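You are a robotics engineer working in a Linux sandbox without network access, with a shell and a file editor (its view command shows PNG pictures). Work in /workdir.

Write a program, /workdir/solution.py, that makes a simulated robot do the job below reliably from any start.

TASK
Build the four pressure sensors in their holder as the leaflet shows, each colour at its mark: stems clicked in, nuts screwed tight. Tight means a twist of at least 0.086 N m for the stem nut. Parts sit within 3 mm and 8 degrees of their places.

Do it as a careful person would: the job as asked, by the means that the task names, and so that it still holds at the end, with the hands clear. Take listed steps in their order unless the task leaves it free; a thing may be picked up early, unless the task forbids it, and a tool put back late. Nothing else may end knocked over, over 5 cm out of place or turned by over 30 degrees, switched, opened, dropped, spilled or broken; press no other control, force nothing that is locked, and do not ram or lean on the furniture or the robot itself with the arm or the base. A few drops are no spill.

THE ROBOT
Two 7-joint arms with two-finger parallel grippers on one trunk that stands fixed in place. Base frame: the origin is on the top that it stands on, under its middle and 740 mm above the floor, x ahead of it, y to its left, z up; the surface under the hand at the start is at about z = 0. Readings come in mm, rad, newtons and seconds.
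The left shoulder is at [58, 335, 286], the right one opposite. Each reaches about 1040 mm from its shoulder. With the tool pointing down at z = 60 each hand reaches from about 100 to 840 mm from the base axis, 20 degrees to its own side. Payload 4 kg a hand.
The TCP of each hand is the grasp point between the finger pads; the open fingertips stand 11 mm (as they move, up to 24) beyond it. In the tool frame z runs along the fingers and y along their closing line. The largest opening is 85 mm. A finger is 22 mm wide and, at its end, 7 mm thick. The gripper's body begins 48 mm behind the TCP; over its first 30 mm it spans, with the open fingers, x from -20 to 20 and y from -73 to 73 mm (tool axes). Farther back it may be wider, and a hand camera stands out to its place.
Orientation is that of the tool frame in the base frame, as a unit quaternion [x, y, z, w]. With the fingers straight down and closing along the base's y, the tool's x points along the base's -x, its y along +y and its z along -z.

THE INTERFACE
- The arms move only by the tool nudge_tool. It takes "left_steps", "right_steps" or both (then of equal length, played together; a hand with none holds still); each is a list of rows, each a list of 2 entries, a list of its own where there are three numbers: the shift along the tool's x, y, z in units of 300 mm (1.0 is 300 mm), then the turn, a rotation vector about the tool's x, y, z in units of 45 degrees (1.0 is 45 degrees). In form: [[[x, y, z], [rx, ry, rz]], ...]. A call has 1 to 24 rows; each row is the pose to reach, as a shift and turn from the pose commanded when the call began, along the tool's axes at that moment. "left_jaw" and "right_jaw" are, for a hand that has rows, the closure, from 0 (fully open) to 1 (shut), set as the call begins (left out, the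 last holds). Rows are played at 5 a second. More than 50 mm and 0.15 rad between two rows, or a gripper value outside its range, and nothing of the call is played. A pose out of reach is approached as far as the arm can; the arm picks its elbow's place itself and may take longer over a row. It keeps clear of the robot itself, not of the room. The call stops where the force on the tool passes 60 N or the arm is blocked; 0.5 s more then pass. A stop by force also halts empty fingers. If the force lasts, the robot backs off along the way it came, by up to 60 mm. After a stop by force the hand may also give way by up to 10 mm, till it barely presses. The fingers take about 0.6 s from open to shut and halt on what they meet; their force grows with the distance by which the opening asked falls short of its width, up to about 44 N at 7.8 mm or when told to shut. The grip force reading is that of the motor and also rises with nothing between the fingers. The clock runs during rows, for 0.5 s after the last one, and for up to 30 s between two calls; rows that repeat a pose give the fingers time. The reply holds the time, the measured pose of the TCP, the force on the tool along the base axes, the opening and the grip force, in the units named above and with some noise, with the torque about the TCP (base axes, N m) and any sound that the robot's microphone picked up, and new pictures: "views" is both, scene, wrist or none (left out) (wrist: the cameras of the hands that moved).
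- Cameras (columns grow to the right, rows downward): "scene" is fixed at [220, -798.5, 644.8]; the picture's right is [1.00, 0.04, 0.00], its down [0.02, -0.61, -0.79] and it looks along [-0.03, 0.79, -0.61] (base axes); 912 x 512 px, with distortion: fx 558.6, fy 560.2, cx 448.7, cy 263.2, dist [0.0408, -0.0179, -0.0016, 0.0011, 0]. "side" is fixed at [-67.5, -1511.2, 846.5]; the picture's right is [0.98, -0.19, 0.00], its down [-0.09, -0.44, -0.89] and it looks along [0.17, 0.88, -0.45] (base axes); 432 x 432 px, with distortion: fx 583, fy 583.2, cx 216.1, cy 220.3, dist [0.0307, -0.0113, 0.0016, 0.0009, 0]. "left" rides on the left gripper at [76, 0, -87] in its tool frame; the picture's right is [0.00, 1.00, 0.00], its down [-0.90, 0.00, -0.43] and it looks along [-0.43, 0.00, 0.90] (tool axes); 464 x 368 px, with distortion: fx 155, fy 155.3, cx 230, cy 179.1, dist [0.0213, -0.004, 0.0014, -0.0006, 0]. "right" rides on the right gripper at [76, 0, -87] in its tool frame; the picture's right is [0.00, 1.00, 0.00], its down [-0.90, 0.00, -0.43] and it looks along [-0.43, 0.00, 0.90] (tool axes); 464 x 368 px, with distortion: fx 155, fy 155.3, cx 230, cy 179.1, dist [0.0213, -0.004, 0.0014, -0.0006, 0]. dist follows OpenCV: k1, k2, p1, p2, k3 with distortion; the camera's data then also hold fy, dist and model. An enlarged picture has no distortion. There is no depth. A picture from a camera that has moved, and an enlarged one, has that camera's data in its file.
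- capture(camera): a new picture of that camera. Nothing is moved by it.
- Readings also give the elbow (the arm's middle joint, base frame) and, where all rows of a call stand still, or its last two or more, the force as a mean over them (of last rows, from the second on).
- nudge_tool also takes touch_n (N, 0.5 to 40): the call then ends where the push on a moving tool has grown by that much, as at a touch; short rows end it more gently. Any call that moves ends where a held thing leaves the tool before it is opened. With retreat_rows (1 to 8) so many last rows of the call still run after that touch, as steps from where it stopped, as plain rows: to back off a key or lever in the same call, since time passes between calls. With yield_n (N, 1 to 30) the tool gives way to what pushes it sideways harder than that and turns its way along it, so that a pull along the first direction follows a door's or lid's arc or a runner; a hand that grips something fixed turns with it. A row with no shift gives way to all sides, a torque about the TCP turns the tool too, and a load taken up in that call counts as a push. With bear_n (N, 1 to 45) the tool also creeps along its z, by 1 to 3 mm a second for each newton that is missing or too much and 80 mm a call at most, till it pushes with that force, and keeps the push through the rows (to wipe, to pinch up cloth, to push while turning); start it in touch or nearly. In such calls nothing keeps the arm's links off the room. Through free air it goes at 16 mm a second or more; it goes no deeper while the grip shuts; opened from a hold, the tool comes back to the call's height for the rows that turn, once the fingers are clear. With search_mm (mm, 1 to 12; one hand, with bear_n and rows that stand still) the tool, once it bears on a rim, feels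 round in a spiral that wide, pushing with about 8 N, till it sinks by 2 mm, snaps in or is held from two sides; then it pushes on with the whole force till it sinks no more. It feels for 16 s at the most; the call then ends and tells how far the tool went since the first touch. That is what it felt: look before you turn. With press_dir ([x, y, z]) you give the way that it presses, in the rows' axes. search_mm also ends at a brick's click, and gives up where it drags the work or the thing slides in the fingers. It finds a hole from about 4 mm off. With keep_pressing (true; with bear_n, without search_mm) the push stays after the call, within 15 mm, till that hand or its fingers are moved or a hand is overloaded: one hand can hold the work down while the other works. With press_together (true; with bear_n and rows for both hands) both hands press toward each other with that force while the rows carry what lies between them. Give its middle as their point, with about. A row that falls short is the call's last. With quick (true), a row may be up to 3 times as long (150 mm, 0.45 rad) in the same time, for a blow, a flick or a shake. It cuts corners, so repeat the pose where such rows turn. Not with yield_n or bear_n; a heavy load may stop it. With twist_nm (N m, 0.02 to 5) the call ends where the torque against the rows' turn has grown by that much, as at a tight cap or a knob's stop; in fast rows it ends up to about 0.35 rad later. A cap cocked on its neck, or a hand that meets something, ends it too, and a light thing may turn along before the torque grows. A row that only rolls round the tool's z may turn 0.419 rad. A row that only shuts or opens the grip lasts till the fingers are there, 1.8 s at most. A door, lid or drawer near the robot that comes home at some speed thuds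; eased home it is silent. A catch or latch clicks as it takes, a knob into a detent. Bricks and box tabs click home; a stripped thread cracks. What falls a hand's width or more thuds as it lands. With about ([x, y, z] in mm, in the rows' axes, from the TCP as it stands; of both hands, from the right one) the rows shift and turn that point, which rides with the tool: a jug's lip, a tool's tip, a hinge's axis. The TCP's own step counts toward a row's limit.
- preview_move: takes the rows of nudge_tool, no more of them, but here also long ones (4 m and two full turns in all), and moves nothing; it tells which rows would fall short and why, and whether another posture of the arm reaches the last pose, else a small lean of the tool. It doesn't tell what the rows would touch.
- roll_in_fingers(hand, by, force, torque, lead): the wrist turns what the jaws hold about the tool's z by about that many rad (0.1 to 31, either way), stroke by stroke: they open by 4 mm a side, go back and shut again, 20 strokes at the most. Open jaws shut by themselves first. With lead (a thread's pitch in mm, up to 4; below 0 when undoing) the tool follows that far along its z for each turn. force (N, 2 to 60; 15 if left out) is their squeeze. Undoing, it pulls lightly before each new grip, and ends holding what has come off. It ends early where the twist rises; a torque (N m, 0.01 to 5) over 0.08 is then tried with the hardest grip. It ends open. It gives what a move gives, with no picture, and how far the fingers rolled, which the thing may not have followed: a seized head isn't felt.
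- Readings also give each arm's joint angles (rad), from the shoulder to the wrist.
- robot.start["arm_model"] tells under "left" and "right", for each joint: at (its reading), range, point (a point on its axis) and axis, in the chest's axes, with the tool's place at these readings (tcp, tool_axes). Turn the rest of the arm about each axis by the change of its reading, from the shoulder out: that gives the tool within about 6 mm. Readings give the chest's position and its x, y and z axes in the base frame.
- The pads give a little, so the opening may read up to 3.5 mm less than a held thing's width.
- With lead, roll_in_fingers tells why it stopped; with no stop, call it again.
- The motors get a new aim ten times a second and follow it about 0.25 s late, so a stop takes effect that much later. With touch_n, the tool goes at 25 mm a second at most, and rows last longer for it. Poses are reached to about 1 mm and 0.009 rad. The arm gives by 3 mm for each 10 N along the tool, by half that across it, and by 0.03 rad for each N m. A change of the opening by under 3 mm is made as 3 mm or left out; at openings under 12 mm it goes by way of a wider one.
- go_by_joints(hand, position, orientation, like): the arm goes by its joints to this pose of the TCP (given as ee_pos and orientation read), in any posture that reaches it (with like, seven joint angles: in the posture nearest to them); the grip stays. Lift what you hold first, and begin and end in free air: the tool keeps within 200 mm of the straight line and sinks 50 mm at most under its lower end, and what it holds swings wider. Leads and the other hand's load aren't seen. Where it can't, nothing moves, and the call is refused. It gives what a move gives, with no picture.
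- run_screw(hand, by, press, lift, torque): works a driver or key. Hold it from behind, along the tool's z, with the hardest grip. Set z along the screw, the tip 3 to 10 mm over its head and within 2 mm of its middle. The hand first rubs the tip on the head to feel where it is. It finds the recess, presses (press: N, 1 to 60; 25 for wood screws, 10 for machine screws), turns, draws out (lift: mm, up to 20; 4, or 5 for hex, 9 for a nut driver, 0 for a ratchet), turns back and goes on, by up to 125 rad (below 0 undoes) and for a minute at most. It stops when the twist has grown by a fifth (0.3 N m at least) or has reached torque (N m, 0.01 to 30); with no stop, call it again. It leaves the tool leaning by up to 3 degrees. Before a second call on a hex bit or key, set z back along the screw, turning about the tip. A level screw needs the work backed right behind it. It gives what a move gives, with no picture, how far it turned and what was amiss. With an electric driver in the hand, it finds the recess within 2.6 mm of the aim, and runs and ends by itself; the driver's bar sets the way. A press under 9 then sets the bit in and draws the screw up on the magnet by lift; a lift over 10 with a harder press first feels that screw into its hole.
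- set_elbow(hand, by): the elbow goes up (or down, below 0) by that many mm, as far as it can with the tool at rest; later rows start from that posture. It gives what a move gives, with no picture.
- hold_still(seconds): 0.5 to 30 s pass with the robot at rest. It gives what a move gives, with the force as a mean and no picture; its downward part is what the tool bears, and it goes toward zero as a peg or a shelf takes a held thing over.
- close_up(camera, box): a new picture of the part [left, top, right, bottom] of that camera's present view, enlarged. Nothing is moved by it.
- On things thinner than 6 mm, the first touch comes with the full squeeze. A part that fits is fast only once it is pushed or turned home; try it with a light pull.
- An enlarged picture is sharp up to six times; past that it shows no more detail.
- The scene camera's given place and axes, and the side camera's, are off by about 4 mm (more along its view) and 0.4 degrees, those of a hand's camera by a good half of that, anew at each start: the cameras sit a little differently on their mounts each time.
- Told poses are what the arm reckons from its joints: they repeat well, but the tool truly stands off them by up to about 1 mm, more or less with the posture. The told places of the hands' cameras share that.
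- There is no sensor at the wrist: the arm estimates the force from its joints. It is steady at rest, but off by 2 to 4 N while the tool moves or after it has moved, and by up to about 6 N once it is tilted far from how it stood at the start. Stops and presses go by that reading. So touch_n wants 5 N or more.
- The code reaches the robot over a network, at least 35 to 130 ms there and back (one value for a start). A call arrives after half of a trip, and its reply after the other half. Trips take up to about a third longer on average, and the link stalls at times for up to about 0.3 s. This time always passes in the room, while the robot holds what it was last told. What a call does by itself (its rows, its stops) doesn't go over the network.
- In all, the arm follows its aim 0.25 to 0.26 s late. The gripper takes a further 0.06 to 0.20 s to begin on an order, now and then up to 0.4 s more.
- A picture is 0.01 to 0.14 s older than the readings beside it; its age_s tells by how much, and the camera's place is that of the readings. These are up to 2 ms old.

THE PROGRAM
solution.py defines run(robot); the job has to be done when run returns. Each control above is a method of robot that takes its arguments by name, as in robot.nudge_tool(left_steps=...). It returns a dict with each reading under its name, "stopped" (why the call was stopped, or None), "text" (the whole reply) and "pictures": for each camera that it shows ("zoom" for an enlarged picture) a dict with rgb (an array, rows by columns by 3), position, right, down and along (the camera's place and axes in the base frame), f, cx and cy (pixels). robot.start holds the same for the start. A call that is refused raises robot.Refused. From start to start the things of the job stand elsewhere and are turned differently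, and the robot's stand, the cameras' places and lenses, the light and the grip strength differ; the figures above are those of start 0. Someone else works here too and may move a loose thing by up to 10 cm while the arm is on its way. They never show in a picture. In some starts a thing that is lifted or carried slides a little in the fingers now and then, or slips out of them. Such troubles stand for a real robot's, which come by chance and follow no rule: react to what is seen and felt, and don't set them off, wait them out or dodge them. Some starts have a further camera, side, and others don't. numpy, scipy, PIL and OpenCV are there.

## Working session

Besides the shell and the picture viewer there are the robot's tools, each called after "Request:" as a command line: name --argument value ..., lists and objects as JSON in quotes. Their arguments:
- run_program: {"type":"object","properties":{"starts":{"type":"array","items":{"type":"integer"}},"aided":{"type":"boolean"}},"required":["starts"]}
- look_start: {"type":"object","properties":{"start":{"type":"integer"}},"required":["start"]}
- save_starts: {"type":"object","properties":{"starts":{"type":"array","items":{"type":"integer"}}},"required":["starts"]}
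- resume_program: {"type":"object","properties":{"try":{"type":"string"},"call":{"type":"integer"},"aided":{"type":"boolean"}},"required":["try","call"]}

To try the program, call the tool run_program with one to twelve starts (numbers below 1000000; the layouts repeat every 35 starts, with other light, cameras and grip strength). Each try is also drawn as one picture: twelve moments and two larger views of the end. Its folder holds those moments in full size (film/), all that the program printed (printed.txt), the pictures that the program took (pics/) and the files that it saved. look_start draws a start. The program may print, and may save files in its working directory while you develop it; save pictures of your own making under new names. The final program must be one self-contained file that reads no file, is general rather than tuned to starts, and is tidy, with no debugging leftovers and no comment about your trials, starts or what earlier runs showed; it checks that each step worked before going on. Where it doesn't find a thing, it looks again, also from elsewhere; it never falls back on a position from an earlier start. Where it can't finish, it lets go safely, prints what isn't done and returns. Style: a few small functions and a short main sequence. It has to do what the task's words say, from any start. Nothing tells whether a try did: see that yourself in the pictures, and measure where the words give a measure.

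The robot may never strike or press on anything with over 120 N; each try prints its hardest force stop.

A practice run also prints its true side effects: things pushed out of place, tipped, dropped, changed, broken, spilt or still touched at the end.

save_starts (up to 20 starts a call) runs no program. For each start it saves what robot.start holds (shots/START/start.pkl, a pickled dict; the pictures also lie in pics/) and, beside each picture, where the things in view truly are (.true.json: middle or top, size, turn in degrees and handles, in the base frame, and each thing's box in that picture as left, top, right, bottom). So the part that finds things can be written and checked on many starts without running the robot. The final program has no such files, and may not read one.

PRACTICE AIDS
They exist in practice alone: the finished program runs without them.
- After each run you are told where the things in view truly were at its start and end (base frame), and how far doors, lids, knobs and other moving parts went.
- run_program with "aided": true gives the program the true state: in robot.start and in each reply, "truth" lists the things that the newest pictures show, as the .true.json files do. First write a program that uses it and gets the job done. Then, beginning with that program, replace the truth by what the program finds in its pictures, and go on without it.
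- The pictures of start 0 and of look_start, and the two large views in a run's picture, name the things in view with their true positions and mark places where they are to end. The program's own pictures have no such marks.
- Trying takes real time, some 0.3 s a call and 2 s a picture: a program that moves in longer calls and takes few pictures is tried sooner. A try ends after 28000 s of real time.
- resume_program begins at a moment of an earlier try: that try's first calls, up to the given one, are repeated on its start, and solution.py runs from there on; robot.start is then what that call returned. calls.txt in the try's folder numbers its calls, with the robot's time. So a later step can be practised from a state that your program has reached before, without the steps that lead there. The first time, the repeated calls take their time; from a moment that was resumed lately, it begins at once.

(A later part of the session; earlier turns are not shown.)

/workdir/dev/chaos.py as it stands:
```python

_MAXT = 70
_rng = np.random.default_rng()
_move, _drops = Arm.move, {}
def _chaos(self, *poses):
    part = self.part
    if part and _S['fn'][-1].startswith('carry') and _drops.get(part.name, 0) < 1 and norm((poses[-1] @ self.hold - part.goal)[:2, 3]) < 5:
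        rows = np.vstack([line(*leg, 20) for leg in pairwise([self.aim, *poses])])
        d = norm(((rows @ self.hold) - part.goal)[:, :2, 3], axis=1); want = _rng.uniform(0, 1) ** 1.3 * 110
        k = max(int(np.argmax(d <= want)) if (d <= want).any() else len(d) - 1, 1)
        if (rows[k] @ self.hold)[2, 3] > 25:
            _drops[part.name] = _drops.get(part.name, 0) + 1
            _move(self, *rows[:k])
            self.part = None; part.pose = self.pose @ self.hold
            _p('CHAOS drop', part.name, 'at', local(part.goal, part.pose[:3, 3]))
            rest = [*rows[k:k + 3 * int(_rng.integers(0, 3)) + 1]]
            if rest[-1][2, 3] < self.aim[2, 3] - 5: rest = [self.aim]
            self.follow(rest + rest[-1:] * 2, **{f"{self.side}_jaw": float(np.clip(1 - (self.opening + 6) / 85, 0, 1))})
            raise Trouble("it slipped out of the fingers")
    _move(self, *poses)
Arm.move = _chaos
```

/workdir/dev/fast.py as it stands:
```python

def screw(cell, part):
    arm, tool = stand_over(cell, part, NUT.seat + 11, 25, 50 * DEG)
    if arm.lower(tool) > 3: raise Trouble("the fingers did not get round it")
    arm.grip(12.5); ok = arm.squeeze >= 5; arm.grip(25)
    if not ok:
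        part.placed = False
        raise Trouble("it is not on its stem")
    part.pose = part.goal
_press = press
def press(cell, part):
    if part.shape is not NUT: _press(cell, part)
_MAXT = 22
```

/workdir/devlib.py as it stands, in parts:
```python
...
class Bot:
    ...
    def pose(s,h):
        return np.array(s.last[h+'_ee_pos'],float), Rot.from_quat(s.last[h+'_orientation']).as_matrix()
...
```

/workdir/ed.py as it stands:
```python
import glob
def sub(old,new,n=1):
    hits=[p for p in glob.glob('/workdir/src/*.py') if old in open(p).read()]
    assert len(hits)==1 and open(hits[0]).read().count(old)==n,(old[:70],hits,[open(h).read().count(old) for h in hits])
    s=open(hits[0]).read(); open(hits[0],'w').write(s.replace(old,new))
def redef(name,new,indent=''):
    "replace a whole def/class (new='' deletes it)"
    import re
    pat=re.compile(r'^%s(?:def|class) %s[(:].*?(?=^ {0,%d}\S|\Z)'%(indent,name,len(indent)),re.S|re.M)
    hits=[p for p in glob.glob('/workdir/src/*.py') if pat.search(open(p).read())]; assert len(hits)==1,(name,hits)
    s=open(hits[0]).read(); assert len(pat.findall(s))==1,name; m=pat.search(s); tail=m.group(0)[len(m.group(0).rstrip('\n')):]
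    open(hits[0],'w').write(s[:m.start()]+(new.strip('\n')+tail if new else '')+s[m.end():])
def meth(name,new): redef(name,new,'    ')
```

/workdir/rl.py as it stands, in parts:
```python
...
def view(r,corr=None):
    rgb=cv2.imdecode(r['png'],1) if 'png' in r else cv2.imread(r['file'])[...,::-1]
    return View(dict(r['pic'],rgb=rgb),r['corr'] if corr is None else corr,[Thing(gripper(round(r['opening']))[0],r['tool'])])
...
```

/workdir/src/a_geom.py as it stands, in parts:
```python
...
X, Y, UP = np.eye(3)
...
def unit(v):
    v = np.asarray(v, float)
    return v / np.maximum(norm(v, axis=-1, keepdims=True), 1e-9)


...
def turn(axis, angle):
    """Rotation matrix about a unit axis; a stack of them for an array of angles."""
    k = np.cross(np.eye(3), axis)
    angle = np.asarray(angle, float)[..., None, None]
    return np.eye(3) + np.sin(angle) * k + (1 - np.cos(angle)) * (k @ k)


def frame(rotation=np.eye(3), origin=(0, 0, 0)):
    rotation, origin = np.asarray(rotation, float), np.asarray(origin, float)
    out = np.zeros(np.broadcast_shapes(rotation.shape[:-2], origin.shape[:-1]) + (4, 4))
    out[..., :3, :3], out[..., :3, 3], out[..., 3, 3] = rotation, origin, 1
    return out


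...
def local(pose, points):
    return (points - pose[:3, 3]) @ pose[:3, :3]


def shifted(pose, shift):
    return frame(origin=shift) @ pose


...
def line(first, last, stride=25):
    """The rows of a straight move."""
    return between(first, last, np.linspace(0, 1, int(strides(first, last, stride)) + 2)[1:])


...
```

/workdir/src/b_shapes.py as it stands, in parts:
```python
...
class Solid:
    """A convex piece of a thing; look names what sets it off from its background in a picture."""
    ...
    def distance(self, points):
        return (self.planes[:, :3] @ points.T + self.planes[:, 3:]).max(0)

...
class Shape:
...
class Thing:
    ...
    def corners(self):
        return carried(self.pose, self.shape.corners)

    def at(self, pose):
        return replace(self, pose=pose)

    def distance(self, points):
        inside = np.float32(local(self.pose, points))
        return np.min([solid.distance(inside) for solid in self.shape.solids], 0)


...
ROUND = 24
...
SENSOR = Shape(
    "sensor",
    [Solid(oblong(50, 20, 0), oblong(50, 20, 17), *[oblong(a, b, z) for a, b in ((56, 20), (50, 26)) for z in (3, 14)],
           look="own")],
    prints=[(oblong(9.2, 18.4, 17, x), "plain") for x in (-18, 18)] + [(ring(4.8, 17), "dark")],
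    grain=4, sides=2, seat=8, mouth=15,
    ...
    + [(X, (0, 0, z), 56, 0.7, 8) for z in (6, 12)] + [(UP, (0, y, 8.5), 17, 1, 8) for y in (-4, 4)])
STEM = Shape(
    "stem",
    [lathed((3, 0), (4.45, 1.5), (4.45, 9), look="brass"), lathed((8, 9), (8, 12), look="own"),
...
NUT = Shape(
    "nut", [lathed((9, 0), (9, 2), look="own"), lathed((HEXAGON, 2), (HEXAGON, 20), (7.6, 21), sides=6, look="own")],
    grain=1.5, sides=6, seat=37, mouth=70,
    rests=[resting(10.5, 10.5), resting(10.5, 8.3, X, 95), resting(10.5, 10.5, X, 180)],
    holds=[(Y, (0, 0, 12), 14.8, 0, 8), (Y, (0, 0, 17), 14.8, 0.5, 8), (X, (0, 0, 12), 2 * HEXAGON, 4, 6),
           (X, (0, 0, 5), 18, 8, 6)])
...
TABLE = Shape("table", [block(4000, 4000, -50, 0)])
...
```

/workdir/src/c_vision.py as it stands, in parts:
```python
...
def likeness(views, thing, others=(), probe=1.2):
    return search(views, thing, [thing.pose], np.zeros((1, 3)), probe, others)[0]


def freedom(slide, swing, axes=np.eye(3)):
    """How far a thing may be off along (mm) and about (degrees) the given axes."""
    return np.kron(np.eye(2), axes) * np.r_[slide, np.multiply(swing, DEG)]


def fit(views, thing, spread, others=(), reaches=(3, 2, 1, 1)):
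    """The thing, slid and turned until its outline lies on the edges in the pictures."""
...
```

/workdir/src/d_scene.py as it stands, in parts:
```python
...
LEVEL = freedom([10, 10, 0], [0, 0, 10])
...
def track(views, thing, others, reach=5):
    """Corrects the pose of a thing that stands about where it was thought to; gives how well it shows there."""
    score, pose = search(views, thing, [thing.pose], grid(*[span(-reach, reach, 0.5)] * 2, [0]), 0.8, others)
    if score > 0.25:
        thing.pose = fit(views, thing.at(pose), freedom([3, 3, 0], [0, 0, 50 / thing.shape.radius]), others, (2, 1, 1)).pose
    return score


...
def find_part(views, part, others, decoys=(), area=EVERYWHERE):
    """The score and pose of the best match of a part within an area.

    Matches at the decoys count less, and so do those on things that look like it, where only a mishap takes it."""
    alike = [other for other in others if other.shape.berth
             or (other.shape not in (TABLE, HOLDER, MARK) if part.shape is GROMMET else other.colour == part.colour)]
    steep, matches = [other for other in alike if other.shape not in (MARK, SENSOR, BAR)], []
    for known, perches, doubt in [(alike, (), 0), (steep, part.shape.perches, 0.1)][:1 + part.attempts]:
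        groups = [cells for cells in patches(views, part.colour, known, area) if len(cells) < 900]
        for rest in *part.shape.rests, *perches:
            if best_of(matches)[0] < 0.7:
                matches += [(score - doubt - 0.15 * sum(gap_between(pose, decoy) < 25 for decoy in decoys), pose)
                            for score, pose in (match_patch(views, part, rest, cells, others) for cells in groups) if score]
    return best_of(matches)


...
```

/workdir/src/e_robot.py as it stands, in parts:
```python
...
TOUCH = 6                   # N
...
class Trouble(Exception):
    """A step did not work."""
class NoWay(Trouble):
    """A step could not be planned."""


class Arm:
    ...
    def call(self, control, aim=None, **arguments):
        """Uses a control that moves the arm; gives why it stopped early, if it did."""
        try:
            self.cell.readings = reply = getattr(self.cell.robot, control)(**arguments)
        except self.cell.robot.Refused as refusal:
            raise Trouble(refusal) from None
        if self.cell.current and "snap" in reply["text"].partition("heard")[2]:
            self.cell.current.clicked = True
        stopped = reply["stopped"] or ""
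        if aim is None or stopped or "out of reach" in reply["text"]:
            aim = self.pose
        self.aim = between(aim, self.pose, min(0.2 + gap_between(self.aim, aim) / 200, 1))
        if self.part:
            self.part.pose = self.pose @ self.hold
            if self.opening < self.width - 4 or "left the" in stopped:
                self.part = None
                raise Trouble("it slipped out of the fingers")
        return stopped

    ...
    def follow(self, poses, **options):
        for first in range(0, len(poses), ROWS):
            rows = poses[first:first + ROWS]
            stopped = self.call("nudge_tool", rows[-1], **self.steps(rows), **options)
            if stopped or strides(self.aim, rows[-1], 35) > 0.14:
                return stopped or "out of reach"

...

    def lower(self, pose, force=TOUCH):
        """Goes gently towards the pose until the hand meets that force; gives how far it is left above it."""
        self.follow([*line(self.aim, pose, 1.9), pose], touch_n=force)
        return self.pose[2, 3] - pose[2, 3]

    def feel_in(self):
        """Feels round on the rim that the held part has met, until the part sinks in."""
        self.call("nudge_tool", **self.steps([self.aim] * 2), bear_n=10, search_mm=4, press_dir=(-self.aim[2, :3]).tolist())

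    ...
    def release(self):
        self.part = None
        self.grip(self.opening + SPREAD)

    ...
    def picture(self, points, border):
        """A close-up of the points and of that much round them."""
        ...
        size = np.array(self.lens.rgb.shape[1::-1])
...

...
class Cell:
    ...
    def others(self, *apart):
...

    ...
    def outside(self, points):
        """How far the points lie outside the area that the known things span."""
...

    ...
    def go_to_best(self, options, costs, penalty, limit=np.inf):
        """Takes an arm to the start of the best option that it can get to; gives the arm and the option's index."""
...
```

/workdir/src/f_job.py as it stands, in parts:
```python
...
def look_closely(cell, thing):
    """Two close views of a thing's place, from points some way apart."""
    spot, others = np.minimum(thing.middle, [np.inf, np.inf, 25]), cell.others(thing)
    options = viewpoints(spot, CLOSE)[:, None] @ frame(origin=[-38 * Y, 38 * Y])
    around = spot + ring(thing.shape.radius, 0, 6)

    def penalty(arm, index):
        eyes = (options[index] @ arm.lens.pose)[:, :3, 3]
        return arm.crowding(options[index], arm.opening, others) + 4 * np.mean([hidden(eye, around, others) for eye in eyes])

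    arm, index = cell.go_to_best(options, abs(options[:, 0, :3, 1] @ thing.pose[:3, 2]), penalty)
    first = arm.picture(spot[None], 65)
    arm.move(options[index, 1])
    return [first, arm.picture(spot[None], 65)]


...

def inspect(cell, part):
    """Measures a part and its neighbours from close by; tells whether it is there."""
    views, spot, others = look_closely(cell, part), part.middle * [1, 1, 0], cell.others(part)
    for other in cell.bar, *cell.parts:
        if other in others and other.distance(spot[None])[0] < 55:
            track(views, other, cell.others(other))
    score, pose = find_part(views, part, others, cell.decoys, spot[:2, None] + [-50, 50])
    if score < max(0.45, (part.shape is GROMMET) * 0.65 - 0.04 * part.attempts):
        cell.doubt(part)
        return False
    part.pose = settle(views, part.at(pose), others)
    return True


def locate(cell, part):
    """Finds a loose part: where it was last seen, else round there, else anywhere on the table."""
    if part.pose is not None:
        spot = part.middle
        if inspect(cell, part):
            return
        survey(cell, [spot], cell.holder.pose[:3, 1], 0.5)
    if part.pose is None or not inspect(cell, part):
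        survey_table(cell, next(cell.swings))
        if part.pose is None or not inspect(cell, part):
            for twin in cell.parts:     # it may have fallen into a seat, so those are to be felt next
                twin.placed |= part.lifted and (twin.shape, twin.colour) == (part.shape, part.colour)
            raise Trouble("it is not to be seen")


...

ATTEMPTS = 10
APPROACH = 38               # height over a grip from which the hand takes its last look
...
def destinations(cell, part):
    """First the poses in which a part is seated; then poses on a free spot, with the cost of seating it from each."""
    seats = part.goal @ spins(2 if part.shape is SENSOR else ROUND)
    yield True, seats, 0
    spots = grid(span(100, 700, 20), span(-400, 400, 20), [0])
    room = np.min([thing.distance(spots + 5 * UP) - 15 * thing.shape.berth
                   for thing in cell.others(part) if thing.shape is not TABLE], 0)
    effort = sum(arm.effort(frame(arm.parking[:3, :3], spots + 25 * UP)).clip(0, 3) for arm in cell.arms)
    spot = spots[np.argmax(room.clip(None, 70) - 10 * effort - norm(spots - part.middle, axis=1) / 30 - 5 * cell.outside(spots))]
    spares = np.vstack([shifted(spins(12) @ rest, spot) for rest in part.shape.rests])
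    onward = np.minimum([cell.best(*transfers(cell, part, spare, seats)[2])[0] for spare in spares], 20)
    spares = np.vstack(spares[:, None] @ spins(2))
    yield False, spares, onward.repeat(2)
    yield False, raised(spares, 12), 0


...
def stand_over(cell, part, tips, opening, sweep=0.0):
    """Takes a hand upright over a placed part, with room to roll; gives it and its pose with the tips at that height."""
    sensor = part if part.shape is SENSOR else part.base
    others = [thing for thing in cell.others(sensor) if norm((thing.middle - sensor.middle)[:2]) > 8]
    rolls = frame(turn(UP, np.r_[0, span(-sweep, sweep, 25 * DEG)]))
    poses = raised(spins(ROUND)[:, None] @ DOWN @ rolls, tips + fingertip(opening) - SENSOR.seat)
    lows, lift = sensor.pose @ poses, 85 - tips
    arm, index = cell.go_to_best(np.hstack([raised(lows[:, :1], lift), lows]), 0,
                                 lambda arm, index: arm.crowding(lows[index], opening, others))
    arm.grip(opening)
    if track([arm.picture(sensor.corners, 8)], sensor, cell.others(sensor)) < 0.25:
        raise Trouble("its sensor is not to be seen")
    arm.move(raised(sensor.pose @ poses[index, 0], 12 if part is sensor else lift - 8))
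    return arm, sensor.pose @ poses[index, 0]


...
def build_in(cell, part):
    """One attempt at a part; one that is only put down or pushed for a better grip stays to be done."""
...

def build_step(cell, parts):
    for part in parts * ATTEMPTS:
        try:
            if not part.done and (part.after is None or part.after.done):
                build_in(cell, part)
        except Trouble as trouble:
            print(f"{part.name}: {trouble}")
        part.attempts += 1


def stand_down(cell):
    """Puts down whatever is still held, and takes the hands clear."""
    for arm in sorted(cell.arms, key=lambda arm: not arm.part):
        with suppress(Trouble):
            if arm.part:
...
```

```bash
cd /workdir && cat > tmp/a.py <<'E'
from ed import *
sub('''STEM = Shape(
''','''FACE = replace(SENSOR, solids=[Solid(SENSOR.corners)])       # only its labels and its hole
STEM = Shape(
''')
redef('settle','''
def lean(views, part, others):
    """A part seen from two places: level on its support, unless it is seen to lean on something."""
    level = fit(views, part, LEVEL, others)
    if all(other.distance(level.corners).min() > 3 for other in others if other.shape is not TABLE):
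        return level
    spread = freedom([5] * 3, [10, 10, 10 * (part.shape.sides < ROUND)], level.pose[:3, :3])
    free = fit(views, level, spread, others, (4, 3, 2, 1, 1))
    gain = likeness(views, free, others, 0.7) - likeness(views, level, others, 0.7)
    return free if gain > 0.1 and norm(free.corners[:, 2] - level.corners[:, 2], np.inf) > 6 else level


def facing(views, sensor):
    """How squarely the views look on a sensor's face; below 0 if they look on its back."""
    return np.mean([unit(local(sensor.pose, view.eye))[2] for view in views])


def labelled(views, sensor, others):
    return likeness(views, Thing(FACE, sensor.pose), others, 0.7) > 0.25


def settle(views, part, others):
    """The exact pose of a part, with a sensor's face or a nut's flange at the right end."""
    part = lean(views, part, others)
    axis = part.pose[:3, 0] if abs(part.pose[2, 2]) > 0.7 else unit(UP - part.pose[2, 2] * part.pose[:3, 2] * (part.shape is SENSOR))
    ways = [part, part.at(frame(turn(axis, np.pi), part.middle) @ shifted(part.pose, -part.middle))]
    if part.shape is SENSOR:
        back, front = sorted(ways, key=lambda way: facing(views, way))
        part = front if labelled(views, front, others) else back
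    elif part.shape is NUT:
        part = max([lean(views, way, others) for way in ways], key=lambda way: likeness(views, way, others, 0.6))
    return part.pose
''')
sub('(steep, part.shape.perches, 0.1)','(steep, part.shape.perches, 0.18)')
sub('''    arm, index = cell.go_to_best(options, abs(options[:, 0, :3, 1] @ thing.pose[:3, 2]), penalty)
''','''    _, across, along = abs(thing.pose[:3, 2] @ options[:, 0, :3, :3]).T
    arm, index = cell.go_to_best(options, across + 4 * (1 - along) * (thing.shape is SENSOR), penalty)
''')
sub('def inspect(cell, part):','def inspect(cell, part, last=False):')
sub('''    part.pose = settle(views, part.at(pose), others)
    return True
''','''    part.pose = settle(views, part.at(pose), others)
    return last or part.shape is not SENSOR or abs(facing(views, part)) > 0.3 or inspect(cell, part, True)
''')
sub('''                twin.placed |= part.lifted and (twin.shape, twin.colour) == (part.shape, part.colour)
            raise Trouble("it is not to be seen")''','''                if part.lifted and part.after and (twin.shape, twin.colour) == (part.shape, part.colour):
                    twin.placed = True
            raise NoWay("it is not to be seen")''')
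sub('''    """A step could not be planned."""''','''    """A step can't be begun as things stand."""''')
sub('''    room = np.min([thing.distance(spots + 5 * UP) - 15 * thing.shape.berth
                   for thing in cell.others(part) if thing.shape is not TABLE], 0)
''','''    crowding = sum(np.exp((45 + 7 * thing.shape.berth - thing.distance(spots + 5 * UP)) / (10 + 3 * thing.shape.berth))
                   for thing in cell.others(part) if thing.shape is not TABLE)
''')
sub('''np.argmax(room.clip(None, 70) - 10 * effort - norm(spots - part.middle, axis=1) / 30 - 5 * cell.outside(spots))''',
'''np.argmin(2 * crowding + effort + norm(spots - part.middle, axis=1) / 300 + cell.outside(spots) / 2)''')
sub('''    yield False, spares, onward.repeat(2)
''','''    yield False, spares, onward.repeat(2) + 3 * (1 - spares[:, 2, 2])
''')
meth('lower','''
    def lower(self, pose, force=TOUCH):
        """Goes gently towards the pose until the hand meets that force; gives how far it is left above it."""
        for _ in range(2 if force == TOUCH else 1):     # a light touch may be no more than noise
            if not self.follow([*line(self.aim, pose, 1.9), pose], touch_n=force):
                break
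        return self.pose[2, 3] - pose[2, 3]
''')
sub('''            if self.opening < self.width - 4 or "left the" in stopped:
                self.part = None
                raise Trouble("it slipped out of the fingers")
''','''            if self.opening < self.width - 8 or "left the" in stopped:
                self.release()
                raise Trouble("it slipped out of the fingers")
            if abs(self.opening - self.width) > 4:
                self.width = self.opening
                raise Trouble("it has turned in the fingers")
''')
sub('''    if track([arm.picture(sensor.corners, 8)], sensor, cell.others(sensor)) < 0.25:
        raise Trouble("its sensor is not to be seen")
''','''    views = [arm.picture(sensor.corners, 8)]
    if track(views, sensor, cell.others(sensor)) < 0.25 or part is sensor and not labelled(views, sensor, others):
        sensor.placed = sensor.done
        raise Trouble("the sensor is not to be seen in its place")
''')
sub('ATTEMPTS = 10','ATTEMPTS = 14')
redef('build_step','''
def build_step(cell, parts):
    """Keeps at each part until it is in; one that can't be found or reached waits for the others."""
    for part in parts * ATTEMPTS:
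        while not part.done and part.attempts < ATTEMPTS and (part.after is None or part.after.done):
            try:
                build_in(cell, part)
            except Trouble as trouble:
                print(f"{part.name}: {trouble}")
                if isinstance(trouble, NoWay):
                    break
            finally:
                part.attempts += 1
''')
E
python3 - < tmp/a.py; ./mk dev/fast.py dev/chaos.py; cat fake.py | head -40; sed -n 1,40p t_plan.py
```

```text
1548 solution.py
# offline stand-in for the robot: ideal kinematics, no pictures
from lib import *
class Fake:
    class Refused(Exception): pass
    def __init__(s,n):
        s.start=pickle.load(open('shots/%d/start.pkl'%n,'rb')); s.r=dict(s.start); s.rows=0; s.cell=None; s.trace=[]
    def capture(s,camera): return s.start
    def preview_move(s,**k): return {'text':'ok'}
    def go_by_joints(s,hand,**k):
        a=s.cell.arms[hand=="right"]; print("  GO_BY_JOINTS from",a.pose[:3,3]); put(a,a.parking); return s.r
    def nudge_tool(s,**k):
        s.r=dict(s.r,text='',stopped=None)
        for i,h in enumerate(('left','right')):
            if h+'_steps' not in k: continue
            st=np.array(k[h+'_steps']); assert len(st)<=24; s.rows+=len(st)
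            T=frame(Rot.from_quat(s.r[h+'_orientation']).as_matrix(),s.r[h+'_ee_pos'])
            P=T@frame(Rot.from_rotvec(st[:,1]*45*DEG).as_matrix(),st[:,0]*300); A=np.vstack([T[None],P]); s.trace+=list(P)
            assert gap_between(A[1:],A[:-1]).max()<50 and angle_between(A[1:],A[:-1]).max()<0.15,(gap_between(A[1:],A[:-1]).max(),angle_between(A[1:],A[:-1]).max())
            L=s.cell.arms[i].links
            s.r[h+'_ee_pos']=list(P[-1,:3,3]); s.r[h+'_orientation']=list(Rot.from_matrix(P[-1,:3,:3]).as_quat()); s.r[h+"_elbow"]=L.forward(L.postures(P[-1]))[0]; s.r[h+'_joint angles']=[0]*6+[L.roll_sign*L.postures(P[-1])[-1]]
            if h+'_jaw' in k: s.r[h+'_opening']=85*(1-k[h+'_jaw'])
        return s.r
def make(n):
    f=Fake(n); c=f.cell=Cell(f); T=scene(n)
    for t in T:
        for x in (c.holder,c.leaflet,c.bar,c.carton):
            if x.shape is t.shape: x.pose=t.pose
    c.marks=[t for t in T if t.shape is MARK]
    for m,x in zip(c.marks,POCKETS): c.parts.append(Part(SENSOR,None,m.colour,m.colour+' sensor',c.holder,frame(turn(UP,90*DEG),(x,0,8))))
    for sh,se in list(product((STEM,GROMMET,NUT),c.parts)): c.parts.append(Part(sh,None,'dark' if sh is GROMMET else se.colour,se.colour+' '+sh.name,se,raised(frame(),sh.seat-8)))
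    for p in c.parts:
        t=next((t for t in T if t.shape is p.shape and t.colour==p.colour),None)
        if t: p.pose=t.pose; T.remove(t)
    for a in c.arms: a.move(raised(a.pose,350-a.pose[2,3])); a.move(*a.crossing(a.aim,a.parking,False),a.parking)
    return c
def from_rec(run,n):
    import rl
    R=rl.recs(run); r=R[min(k for k in R if k>=n)]; c=make(int(run[9:])%35)
    for s,p,col,name in r['things']:
        for x in (c.holder,c.leaflet,c.bar,c.carton):
import os; os.environ['OMP_NUM_THREADS']=os.environ['OPENBLAS_NUM_THREADS']='1'
from fake import *
from multiprocessing import Pool
verbose='v' in sys.argv; stems='s' in sys.argv
def job(n):
    c=make(n); out=[]; t00=time.time(); ns=0
    for sh in (SENSOR,STEM) if stems else (SENSOR,STEM,GROMMET,NUT):
      for p in [p for p in c.parts if p.shape is sh and p.pose is not None]*6:
        if stems and sh is SENSOR: p.pose=p.goal; p.done=True
        if p.done or getattr(p,'fails',0)>4: continue
        t0=time.time(); stage='reach'
        try:
            at=p.middle
            arm,g,w=reach_for(c,p); tool=p.pose@g; cl=arm.clearance(raised(tool,6),w+4,c.others(p)); e1=arm.effort(tool)
            arm.move(tool); arm.grip(w); arm.part,arm.hold,arm.width=p,inv(g),w; stage='carry'; k=len(c.robot.trace)
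            goal,seated=carry(c,arm); top=max((T@arm.hold)[2,3] for T in c.robot.trace[k:]); arm.move(goal@g); e2=arm.effort(arm.pose); t2=np.arccos(-arm.pose[2,2].clip(-1,1))/DEG; arm.release()
            msg='  %s %s %s w%.0f tilt %.0f/%.0f eff %.1f/%.1f clr %.1f top %.0f %s'%(p.name,at.round(),arm.side,w,np.arccos(-tool[2,2].clip(-1,1))/DEG,t2,e1,e2,cl,top,'' if seated else 'STAGED')
            if seated:
                p.placed=p.done=True; stage='over'
                arm,tool=stand_over(c,p,*((48,25,50*DEG) if sh is NUT else (sh.seat+sh.height,0))); arm.move(tool)
            else: ns+=1; p.st=getattr(p,'st',0)+1
            if verbose or (not seated and p.st>1) or cl<2.5 or e1+e2>6 or top>200 or time.time()-t0>15: out.append(msg+' %.1fs'%(time.time()-t0))
        except Trouble as e:
            out.append('  FAIL %s %s %s %s %.1fs'%(p.name,at.round(),stage,e,time.time()-t0)); p.fails=getattr(p,'fails',0)+1
            for a in c.arms: a.part=None
            if stage=='reach' and p.attempts:
                try: 
                    t0=time.time(); sw=sh is STEM and p.attempts%2; (swivel if sw else shove)(c,p); a=min(c.arms,key=lambda a:a.pose[2,3])
                    if sw: m=p.middle; p.pose=frame(turn(UP,wrap(np.arctan2(*a.pose[1::-1,1])+np.pi/2-np.arctan2(*p.pose[1::-1,2]),np.pi)),m)@shifted(p.pose,-m)
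                    out.append('   shoved to %s hand %s %s %s %.1fs'%(p.middle.round(),a.side,a.pose[:3,3].round(),a.pose[:3,2],time.time()-t0))
                except Trouble as e: out.append('   NO SHOVE %s %.1f'%(e,time.time()-t0))
        p.attempts+=1
    if out: print(n,"staged",ns,'%.0fs'%(time.time()-t00),*['\n'+o for o in out],flush=True)
import lib
lib.track=lambda *a,**k:1; Arm.picture=lambda *a:None
Pool(2).map(job,eval(sys.argv[1]),1)
```

Request:
run_program --starts '[6,8,14,15]' --aided true

```text
start 6: the program ran to its end; ended at 2547 s after 1383 calls; force stops 0; side effects: none; picture: runs/025_start6/film.png
truly, at the start (base frame, mm): wheel sensor middle [248.0, 260.0, 9.0], turned 99.0 degrees; rubber grommet middle [206.0, -72.0, 5.0], turned -78.0 degrees; wheel sensor middle [155.0, 422.0, 9.0], turned -94.0 degrees; rubber grommet middle [136.0, 106.0, 5.0], turned 140.0 degrees; wheel sensor middle [228.0, 324.0, 9.0], turned -68.0 degrees; rubber grommet middle [60.0, -81.0, 5.0], turned 98.0 degrees; wheel sensor middle [336.0, 443.0, 9.0], turned -12.0 degrees; rubber grommet middle [72.0, 202.0, 5.0], turned 144.0 degrees; sensor stem middle [305.0, -281.0, 34.0], turned -119.0 degrees; stem nut middle [90.0, -132.0, 11.0], turned 42.0 degrees; sensor stem middle [221.0, -307.0, 6.0], turned -107.0 degrees; stem nut middle [154.0, -167.0, 11.0], turned -126.0 degrees; sensor stem middle [322.0, -188.0, 6.0], turned -40.0 degrees; stem nut middle [136.0, -313.0, 11.0], turned 12.0 degrees; sensor stem middle [225.0, -227.0, 6.0], turned 11.0 degrees; stem nut middle [160.0, -5.0, 11.0], turned -31.0 degrees
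truly, at the end (base frame, mm): wheel sensor middle [280.0, 175.0, 17.0], turned 91.0 degrees; rubber grommet middle [279.0, 105.0, 33.0], turned 28.0 degrees; wheel sensor middle [279.0, 105.0, 17.0], turned 90.0 degrees; rubber grommet middle [134.0, 108.0, 5.0], turned 140.0 degrees; wheel sensor middle [280.0, 35.0, 17.0], turned 91.0 degrees; rubber grommet middle [279.0, 175.0, 33.0], turned 101.0 degrees; wheel sensor middle [279.0, -35.0, 17.0], turned -90.0 degrees; rubber grommet middle [279.0, 35.0, 33.0], turned -140.0 degrees; sensor stem middle [280.0, 175.0, 43.0], turned -103.0 degrees; stem nut middle [280.0, 175.0, 54.0], turned -117.0 degrees; sensor stem middle [279.0, 105.0, 43.0], turned 91.0 degrees; stem nut middle [279.0, 105.0, 54.0], turned 135.0 degrees; sensor stem middle [280.0, 35.0, 43.0], turned 6.0 degrees; stem nut middle [280.0, 35.0, 54.0], turned 73.0 degrees; sensor stem middle [53.0, 31.0, 6.0], turned 58.0 degrees; stem nut middle [160.0, -5.0, 11.0], turned -31.0 degrees
red sensor: it slipped out of the fingers
yellow sensor: it slipped out of the fingers
green sensor: it slipped out of the fingers
blue sensor: it slipped out of the fingers
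red sensor's stem: it slipped out of the fingers
yellow sensor's stem: it slipped out of the fingers
green sensor's stem: the fingers did not get hold of it
green sensor's stem: the fingers did not get hold of it
green sensor's stem: the fingers did not get hold of it
green sensor's stem: the fingers did not get hold of it
green sensor's stem: the fingers did not get hold of it
green sensor's stem: it slipped out of the fingers
blue sensor's stem: it slipped out of the fingers
blue sensor's stem: no hand can get there
blue sensor's stem: no hand can get there
blue sensor's stem: no hand can get there
blue sensor's stem: no hand can get there
blue sensor's stem: no hand can get there
blue sensor's stem: no hand can get there
blue sensor's stem: no hand can get there
blue sensor's stem: no hand can get there
blue sensor's stem: no hand can get there
blue sensor's stem: no hand can get there
blue sensor's stem: no hand can get there
red sensor's grommet: it slipped out of the fingers
yellow sensor's grommet: it slipped out of the fingers
yellow sensor's grommet: it is not to be seen
green sensor's grommet: its top is -5 mm off its height
green sensor's grommet: it slipped out of the fingers
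yellow sensor's grommet: its top is -6 mm off its height
red sensor's nut: it slipped out of the fingers
yellow sensor's nut: it slipped out of the fingers
yellow sensor's nut: no hand can get there
green sensor's nut: it slipped out of the fingers
yellow sensor's nut: no hand can get there
yellow sensor's nut: no hand can get there
yellow sensor's nut: no hand can get there
yellow sensor's nut: no hand can get there
yellow sensor's nut: no hand can get there
yellow sensor's nut: no hand can get there
yellow sensor's nut: no hand can get there
yellow sensor's nut: no hand can get there
yellow sensor's nut: no hand can get there
yellow sensor's nut: no hand can get there
yellow sensor's nut: no hand can get there
yellow sensor's nut: no hand can get there
not done: blue sensor's stem, blue sensor's grommet, yellow sensor's nut, blue sensor's nut
calls 1383 sim 2547 real 3521 cpu 550 {'find_part': 35, 'survey': 25, 'inspect': 31, 'reach_for': 411, 'pick': 412, 'carry': 24, 'build_in': 538, 'shove': 52}

start 8: the program ran to its end; ended at 3036 s after 2471 calls; force stops 0; side effects: none; picture: runs/025_start8/film.png
truly, at the start (base frame, mm): wheel sensor middle [247.0, 181.0, 9.0], turned -174.0 degrees; rubber grommet middle [401.0, 134.0, 5.0], turned -68.0 degrees; wheel sensor middle [151.0, 149.0, 9.0], turned 124.0 degrees; rubber grommet middle [198.0, -106.0, 5.0], turned -1.0 degrees; wheel sensor middle [271.0, 92.0, 9.0], turned -173.0 degrees; rubber grommet middle [465.0, -233.0, 5.0], turned -92.0 degrees; wheel sensor middle [407.0, 210.0, 9.0], turned -108.0 degrees; rubber grommet middle [213.0, -22.0, 5.0], turned 124.0 degrees; sensor stem middle [405.0, -405.0, 6.0], turned -71.0 degrees; stem nut middle [196.0, -277.0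, 11.0], turned -113.0 degrees; sensor stem middle [441.0, -451.0, 6.0], turned -41.0 degrees; stem nut middle [266.0, -249.0, 11.0], turned 12.0 degrees; sensor stem middle [269.0, -154.0, 6.0], turned 143.0 degrees; stem nut middle [272.0, -389.0, 11.0], turned -75.0 degrees; sensor stem middle [344.0, -337.0, 6.0], turned 5.0 degrees; stem nut middle [151.0, -250.0, 11.0], turned -1.0 degrees
truly, at the end (base frame, mm): wheel sensor middle [380.0, 24.0, 17.0], turned -90.0 degrees; rubber grommet middle [380.0, -186.0, 33.0], turned -140.0 degrees; wheel sensor middle [380.0, -46.0, 17.0], turned 90.0 degrees; rubber grommet middle [198.0, -106.0, 5.0], turned -1.0 degrees; wheel sensor middle [282.0, -88.0, 9.0], turned 179.0 degrees; rubber grommet middle [433.0, -204.0, 9.0], turned -121.0 degrees; wheel sensor middle [380.0, -186.0, 17.0], turned -90.0 degrees; rubber grommet middle [380.0, 24.0, 33.0], turned -57.0 degrees; sensor stem middle [380.0, 24.0, 43.0], turned 148.0 degrees; stem nut middle [329.0, -2.0, 16.0], turned -118.0 degrees; sensor stem middle [380.0, -46.0, 43.0], turned -15.0 degrees; stem nut middle [266.0, -249.0, 11.0], turned 12.0 degrees; sensor stem middle [269.0, -154.0, 6.0], turned 143.0 degrees; stem nut middle [272.0, -389.0, 11.0], turned -75.0 degrees; sensor stem middle [380.0, -186.0, 43.0], turned -120.0 degrees; stem nut middle [380.0, -186.0, 54.0], turned -174.0 degrees
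n sensor: it is not to be seen
green sensor: it is not to be seen
green sensor: it is not to be seen
green sensor: it is not to be seen
green sensor: it is not to be seen
green sensor: it is not to be seen
green sensor: it is not to be seen
red sensor's stem: it slipped out of the fingers
yellow sensor's stem: it slipped out of the fingers
blue sensor's stem: it slipped out of the fingers
red sensor's grommet: it slipped out of the fingers
red sensor's grommet: it is not to be seen
yellow sensor's grommet: its top is -5 mm off its height
yellow sensor's grommet: it slipped out of the fingers
yellow sensor's grommet: it is not to be seen
blue sensor's grommet: its top is -5 mm off its height
blue sensor's grommet: the fingers did not get hold of it
blue sensor's grommet: it slipped out of the fingers
red sensor's grommet: its top is -5 mm off its height
red sensor's grommet: it is not to be seen
yellow sensor's grommet: its top is -5 mm off its height
yellow sensor's grommet: it is not to be seen
red sensor's grommet: its top is -5 mm off its height
red sensor's grommet: the fingers did not get hold of it
yellow sensor's grommet: its top is -5 mm off its height
yellow sensor's grommet: it is not to be seen
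yellow sensor's grommet: its top is -5 mm off its height
yellow sensor's grommet: it is not to be seen
yellow sensor's grommet: its top is -5 mm off its height
yellow sensor's grommet: it is not to be seen
yellow sensor's grommet: its top is -5 mm off its height
yellow sensor's grommet: it is not to be seen
yellow sensor's grommet: its top is -5 mm off its height
red sensor's nut: it slipped out of the fingers
red sensor's nut: the fingers did not get hold of it
red sensor's nut: it is not to be seen
blue sensor's nut: it slipped out of the fingers
red sensor's nut: it is not on its stem
red sensor's nut: it is not to be seen
red sensor's nut: it is not on its stem
red sensor's nut: it is not to be seen
red sensor's nut: it is not on its stem
red sensor's nut: it is not to be seen
red sensor's nut: it is not on its stem
red sensor's nut: it is not to be seen
red sensor's nut: it is not on its stem
red sensor's nut: it is not to be seen
red sensor's nut: it is not on its stem
not done: green sensor, green sensor's stem, yellow sensor's grommet, green sensor's grommet, red sensor's nut, yellow sensor's nut, green sensor's nut
calls 2471 sim 3036 real 3907 cpu 178 {'find_part': 110, 'survey': 101, 'inspect': 36, 'reach_for': 28, 'pick': 29, 'build_in': 165}

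start 14: the program ran to its end; ended at 3609 s after 2740 calls; force stops 0; side effects: none; picture: runs/025_start14/film.png
truly, at the start (base frame, mm): wheel sensor middle [204.0, 34.0, 9.0], turned -11.0 degrees; rubber grommet middle [151.0, 50.0, 5.0], turned -22.0 degrees; wheel sensor middle [295.0, 266.0, 9.0], turned 136.0 degrees; rubber grommet middle [449.0, 183.0, 5.0], turned -47.0 degrees; wheel sensor middle [315.0, 139.0, 9.0], turned 81.0 degrees; rubber grommet middle [244.0, -79.0, 5.0], turned -99.0 degrees; wheel sensor middle [523.0, 232.0, 9.0], turned -153.0 degrees; rubber grommet middle [477.0, -316.0, 5.0], turned -12.0 degrees; sensor stem middle [338.0, -381.0, 34.0], turned -106.0 degrees; stem nut middle [234.0, -392.0, 11.0], turned -30.0 degrees; sensor stem middle [369.0, -487.0, 6.0], turned -74.0 degrees; stem nut middle [169.0, -379.0, 11.0], turned 54.0 degrees; sensor stem middle [292.0, -278.0, 6.0], turned -130.0 degrees; stem nut middle [117.0, -504.0, 11.0], turned -132.0 degrees; sensor stem middle [318.0, -329.0, 6.0], turned 15.0 degrees; stem nut middle [175.0, -209.0, 11.0], turned -16.0 degrees
truly, at the end (base frame, mm): wheel sensor middle [380.0, 25.0, 17.0], turned 90.0 degrees; rubber grommet middle [54.0, 15.0, 9.0], turned 36.0 degrees; wheel sensor middle [379.0, -46.0, 17.0], turned 90.0 degrees; rubber grommet middle [403.0, -79.0, 20.0], turned 23.0 degrees; wheel sensor middle [380.0, -115.0, 17.0], turned 90.0 degrees; rubber grommet middle [115.0, -23.0, 9.0], turned 163.0 degrees; wheel sensor middle [380.0, -186.0, 17.0], turned -90.0 degrees; rubber grommet middle [396.0, -258.0, 12.0], turned 60.0 degrees; sensor stem middle [380.0, 25.0, 43.0], turned 15.0 degrees; stem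 nut middle [234.0, -392.0, 11.0], turned -36.0 degrees; sensor stem middle [379.0, -46.0, 43.0], turned 105.0 degrees; stem nut middle [169.0, -379.0, 11.0], turned 54.0 degrees; sensor stem middle [380.0, -115.0, 43.0], turned 12.0 degrees; stem nut middle [117.0, -504.0, 11.0], turned -132.0 degrees; sensor stem middle [380.0, -186.0, 43.0], turned 101.0 degrees; stem nut middle [175.0, -209.0, 11.0], turned -16.0 degrees
ld of it
red sensor's grommet: it is not to be seen
yellow sensor's grommet: its top is -5 mm off its height
yellow sensor's grommet: the fingers did not get hold of it
yellow sensor's grommet: it is not to be seen
green sensor's grommet: its top is -5 mm off its height
green sensor's grommet: the fingers did not get hold of it
green sensor's grommet: it is not to be seen
blue sensor's grommet: its top is -5 mm off its height
blue sensor's grommet: it is not to be seen
red sensor's grommet: its top is -5 mm off its height
red sensor's grommet: it is not to be seen
yellow sensor's grommet: its top is -5 mm off its height
yellow sensor's grommet: it is not to be seen
green sensor's grommet: its top is -5 mm off its height
green sensor's grommet: it is not to be seen
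blue sensor's grommet: its top is -5 mm off its height
blue sensor's grommet: the fingers did not get hold of it
blue sensor's grommet: it is not to be seen
red sensor's grommet: its top is -5 mm off its height
red sensor's grommet: it is not to be seen
yellow sensor's grommet: its top is -5 mm off its height
yellow sensor's grommet: it is not to be seen
green sensor's grommet: its top is -5 mm off its height
green sensor's grommet: it is not to be seen
blue sensor's grommet: its top is -5 mm off its height
blue sensor's grommet: it is not to be seen
red sensor's grommet: its top is -5 mm off its height
red sensor's grommet: it is not to be seen
yellow sensor's grommet: its top is -5 mm off its height
yellow sensor's grommet: it is not to be seen
green sensor's grommet: its top is -5 mm off its height
green sensor's grommet: it is not to be seen
blue sensor's grommet: its top is -5 mm off its height
blue sensor's grommet: it is not to be seen
red sensor's grommet: its top is -5 mm off its height
red sensor's grommet: it is not to be seen
yellow sensor's grommet: its top is -5 mm off its height
yellow sensor's grommet: it is not to be seen
green sensor's grommet: its top is -5 mm off its height
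green sensor's grommet: it is not to be seen
blue sensor's grommet: its top is -5 mm off its height
blue sensor's grommet: it is not to be seen
red sensor's grommet: its top is -5 mm off its height
not done: red sensor's grommet, yellow sensor's grommet, green sensor's grommet, blue sensor's grommet, red sensor's nut, yellow sensor's nut, green sensor's nut, blue sensor's nut
calls 2740 sim 3609 real 4684 cpu 375 {'find_part': 293, 'survey': 286, 'inspect': 44, 'reach_for': 37, 'pick': 38, 'build_in': 361}

start 15: the program ran to its end; ended at 3270 s after 2259 calls; force stops 0; side effects: none; picture: runs/025_start15/film.png
truly, at the start (base frame, mm): wheel sensor middle [182.0, 148.0, 9.0], turned -179.0 degrees; rubber grommet middle [156.0, 441.0, 5.0], turned 174.0 degrees; wheel sensor middle [241.0, 242.0, 9.0], turned 18.0 degrees; rubber grommet middle [286.0, -88.0, 5.0], turned 30.0 degrees; wheel sensor middle [458.0, 231.0, 9.0], turned -105.0 degrees; rubber grommet middle [477.0, 89.0, 5.0], turned 94.0 degrees; wheel sensor middle [365.0, 390.0, 9.0], turned -174.0 degrees; rubber grommet middle [298.0, 183.0, 5.0], turned -53.0 degrees; sensor stem middle [309.0, -241.0, 6.0], turned -45.0 degrees; stem nut middle [245.0, -90.0, 11.0], turned -75.0 degrees; sensor stem middle [363.0, -341.0, 6.0], turned -136.0 degrees; stem nut middle [283.0, -271.0, 11.0], turned 165.0 degrees; sensor stem middle [435.0, -164.0, 6.0], turned -98.0 degrees; stem nut middle [85.0, -205.0, 11.0], turned -93.0 degrees; sensor stem middle [370.0, -195.0, 34.0], turned -90.0 degrees; stem nut middle [207.0, -112.0, 11.0], turned 11.0 degrees
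truly, at the end (base frame, mm): wheel sensor middle [379.0, 176.0, 17.0], turned 90.0 degrees; rubber grommet middle [255.0, 19.0, 9.0], turned -127.0 degrees; wheel sensor middle [381.0, 106.0, 17.0], turned 90.0 degrees; rubber grommet middle [370.0, 14.0, 24.0], turned -153.0 degrees; wheel sensor middle [380.0, 35.0, 17.0], turned -89.0 degrees; rubber grommet middle [380.0, 34.0, 33.0], turned -149.0 degrees; wheel sensor middle [380.0, -35.0, 17.0], turned 90.0 degrees; rubber grommet middle [321.0, 174.0, 13.0], turned 49.0 degrees; sensor stem middle [379.0, 176.0, 43.0], turned 44.0 degrees; stem nut middle [245.0, -90.0, 11.0], turned -75.0 degrees; sensor stem middle [381.0, 106.0, 43.0], turned 56.0 degrees; stem nut middle [283.0, -271.0, 11.0], turned 165.0 degrees; sensor stem middle [380.0, 35.0, 43.0], turned 0.0 degrees; stem nut middle [380.0, 35.0, 54.0], turned -10.0 degrees; sensor stem middle [380.0, -35.0, 43.0], turned -63.0 degrees; stem nut middle [207.0, -112.0, 11.0], turned 11.0 degrees
rommet: its top is -5 mm off its height
yellow sensor's grommet: it slipped out of the fingers
yellow sensor's grommet: it is not to be seen
green sensor's grommet: its top is -5 mm off its height
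green sensor's grommet: it slipped out of the fingers
green sensor's grommet: it is not to be seen
blue sensor's grommet: its top is -5 mm off its height
blue sensor's grommet: it slipped out of the fingers
blue sensor's grommet: it slipped out of the fingers
blue sensor's grommet: it is not to be seen
red sensor's grommet: its top is -5 mm off its height
red sensor's grommet: it is not to be seen
yellow sensor's grommet: its top is -5 mm off its height
yellow sensor's grommet: it is not to be seen
green sensor's grommet: its top is -5 mm off its height
blue sensor's grommet: its top is -5 mm off its height
blue sensor's grommet: it is not to be seen
red sensor's grommet: its top is -4 mm off its height
red sensor's grommet: it is not to be seen
yellow sensor's grommet: its top is -5 mm off its height
yellow sensor's grommet: it is not to be seen
blue sensor's grommet: its top is -5 mm off its height
blue sensor's grommet: it is not to be seen
red sensor's grommet: its top is -5 mm off its height
red sensor's grommet: it is not to be seen
yellow sensor's grommet: its top is -5 mm off its height
yellow sensor's grommet: no hand can get at it
blue sensor's grommet: its top is -5 mm off its height
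blue sensor's grommet: it is not to be seen
red sensor's grommet: its top is -5 mm off its height
red sensor's grommet: no hand can get at it
yellow sensor's grommet: its top is -5 mm off its height
yellow sensor's grommet: no hand can get at it
blue sensor's grommet: its top is -5 mm off its height
blue sensor's grommet: no hand can get at it
red sensor's grommet: no hand can get at it
yellow sensor's grommet: no hand can get at it
blue sensor's grommet: no hand can get at it
red sensor's grommet: no hand can get at it
yellow sensor's grommet: no hand can get at it
blue sensor's grommet: no hand can get at it
red sensor's grommet: no hand can get at it
yellow sensor's grommet: no hand can get at it
red sensor's grommet: no hand can get at it
green sensor's nut: it slipped out of the fingers
not done: red sensor's grommet, yellow sensor's grommet, blue sensor's grommet, red sensor's nut, yellow sensor's nut, blue sensor's nut
calls 2259 sim 3270 real 4282 cpu 478 {'find_part': 128, 'survey': 109, 'inspect': 58, 'reach_for': 192, 'pick': 193, 'build_in': 463, 'shove': 104}
```

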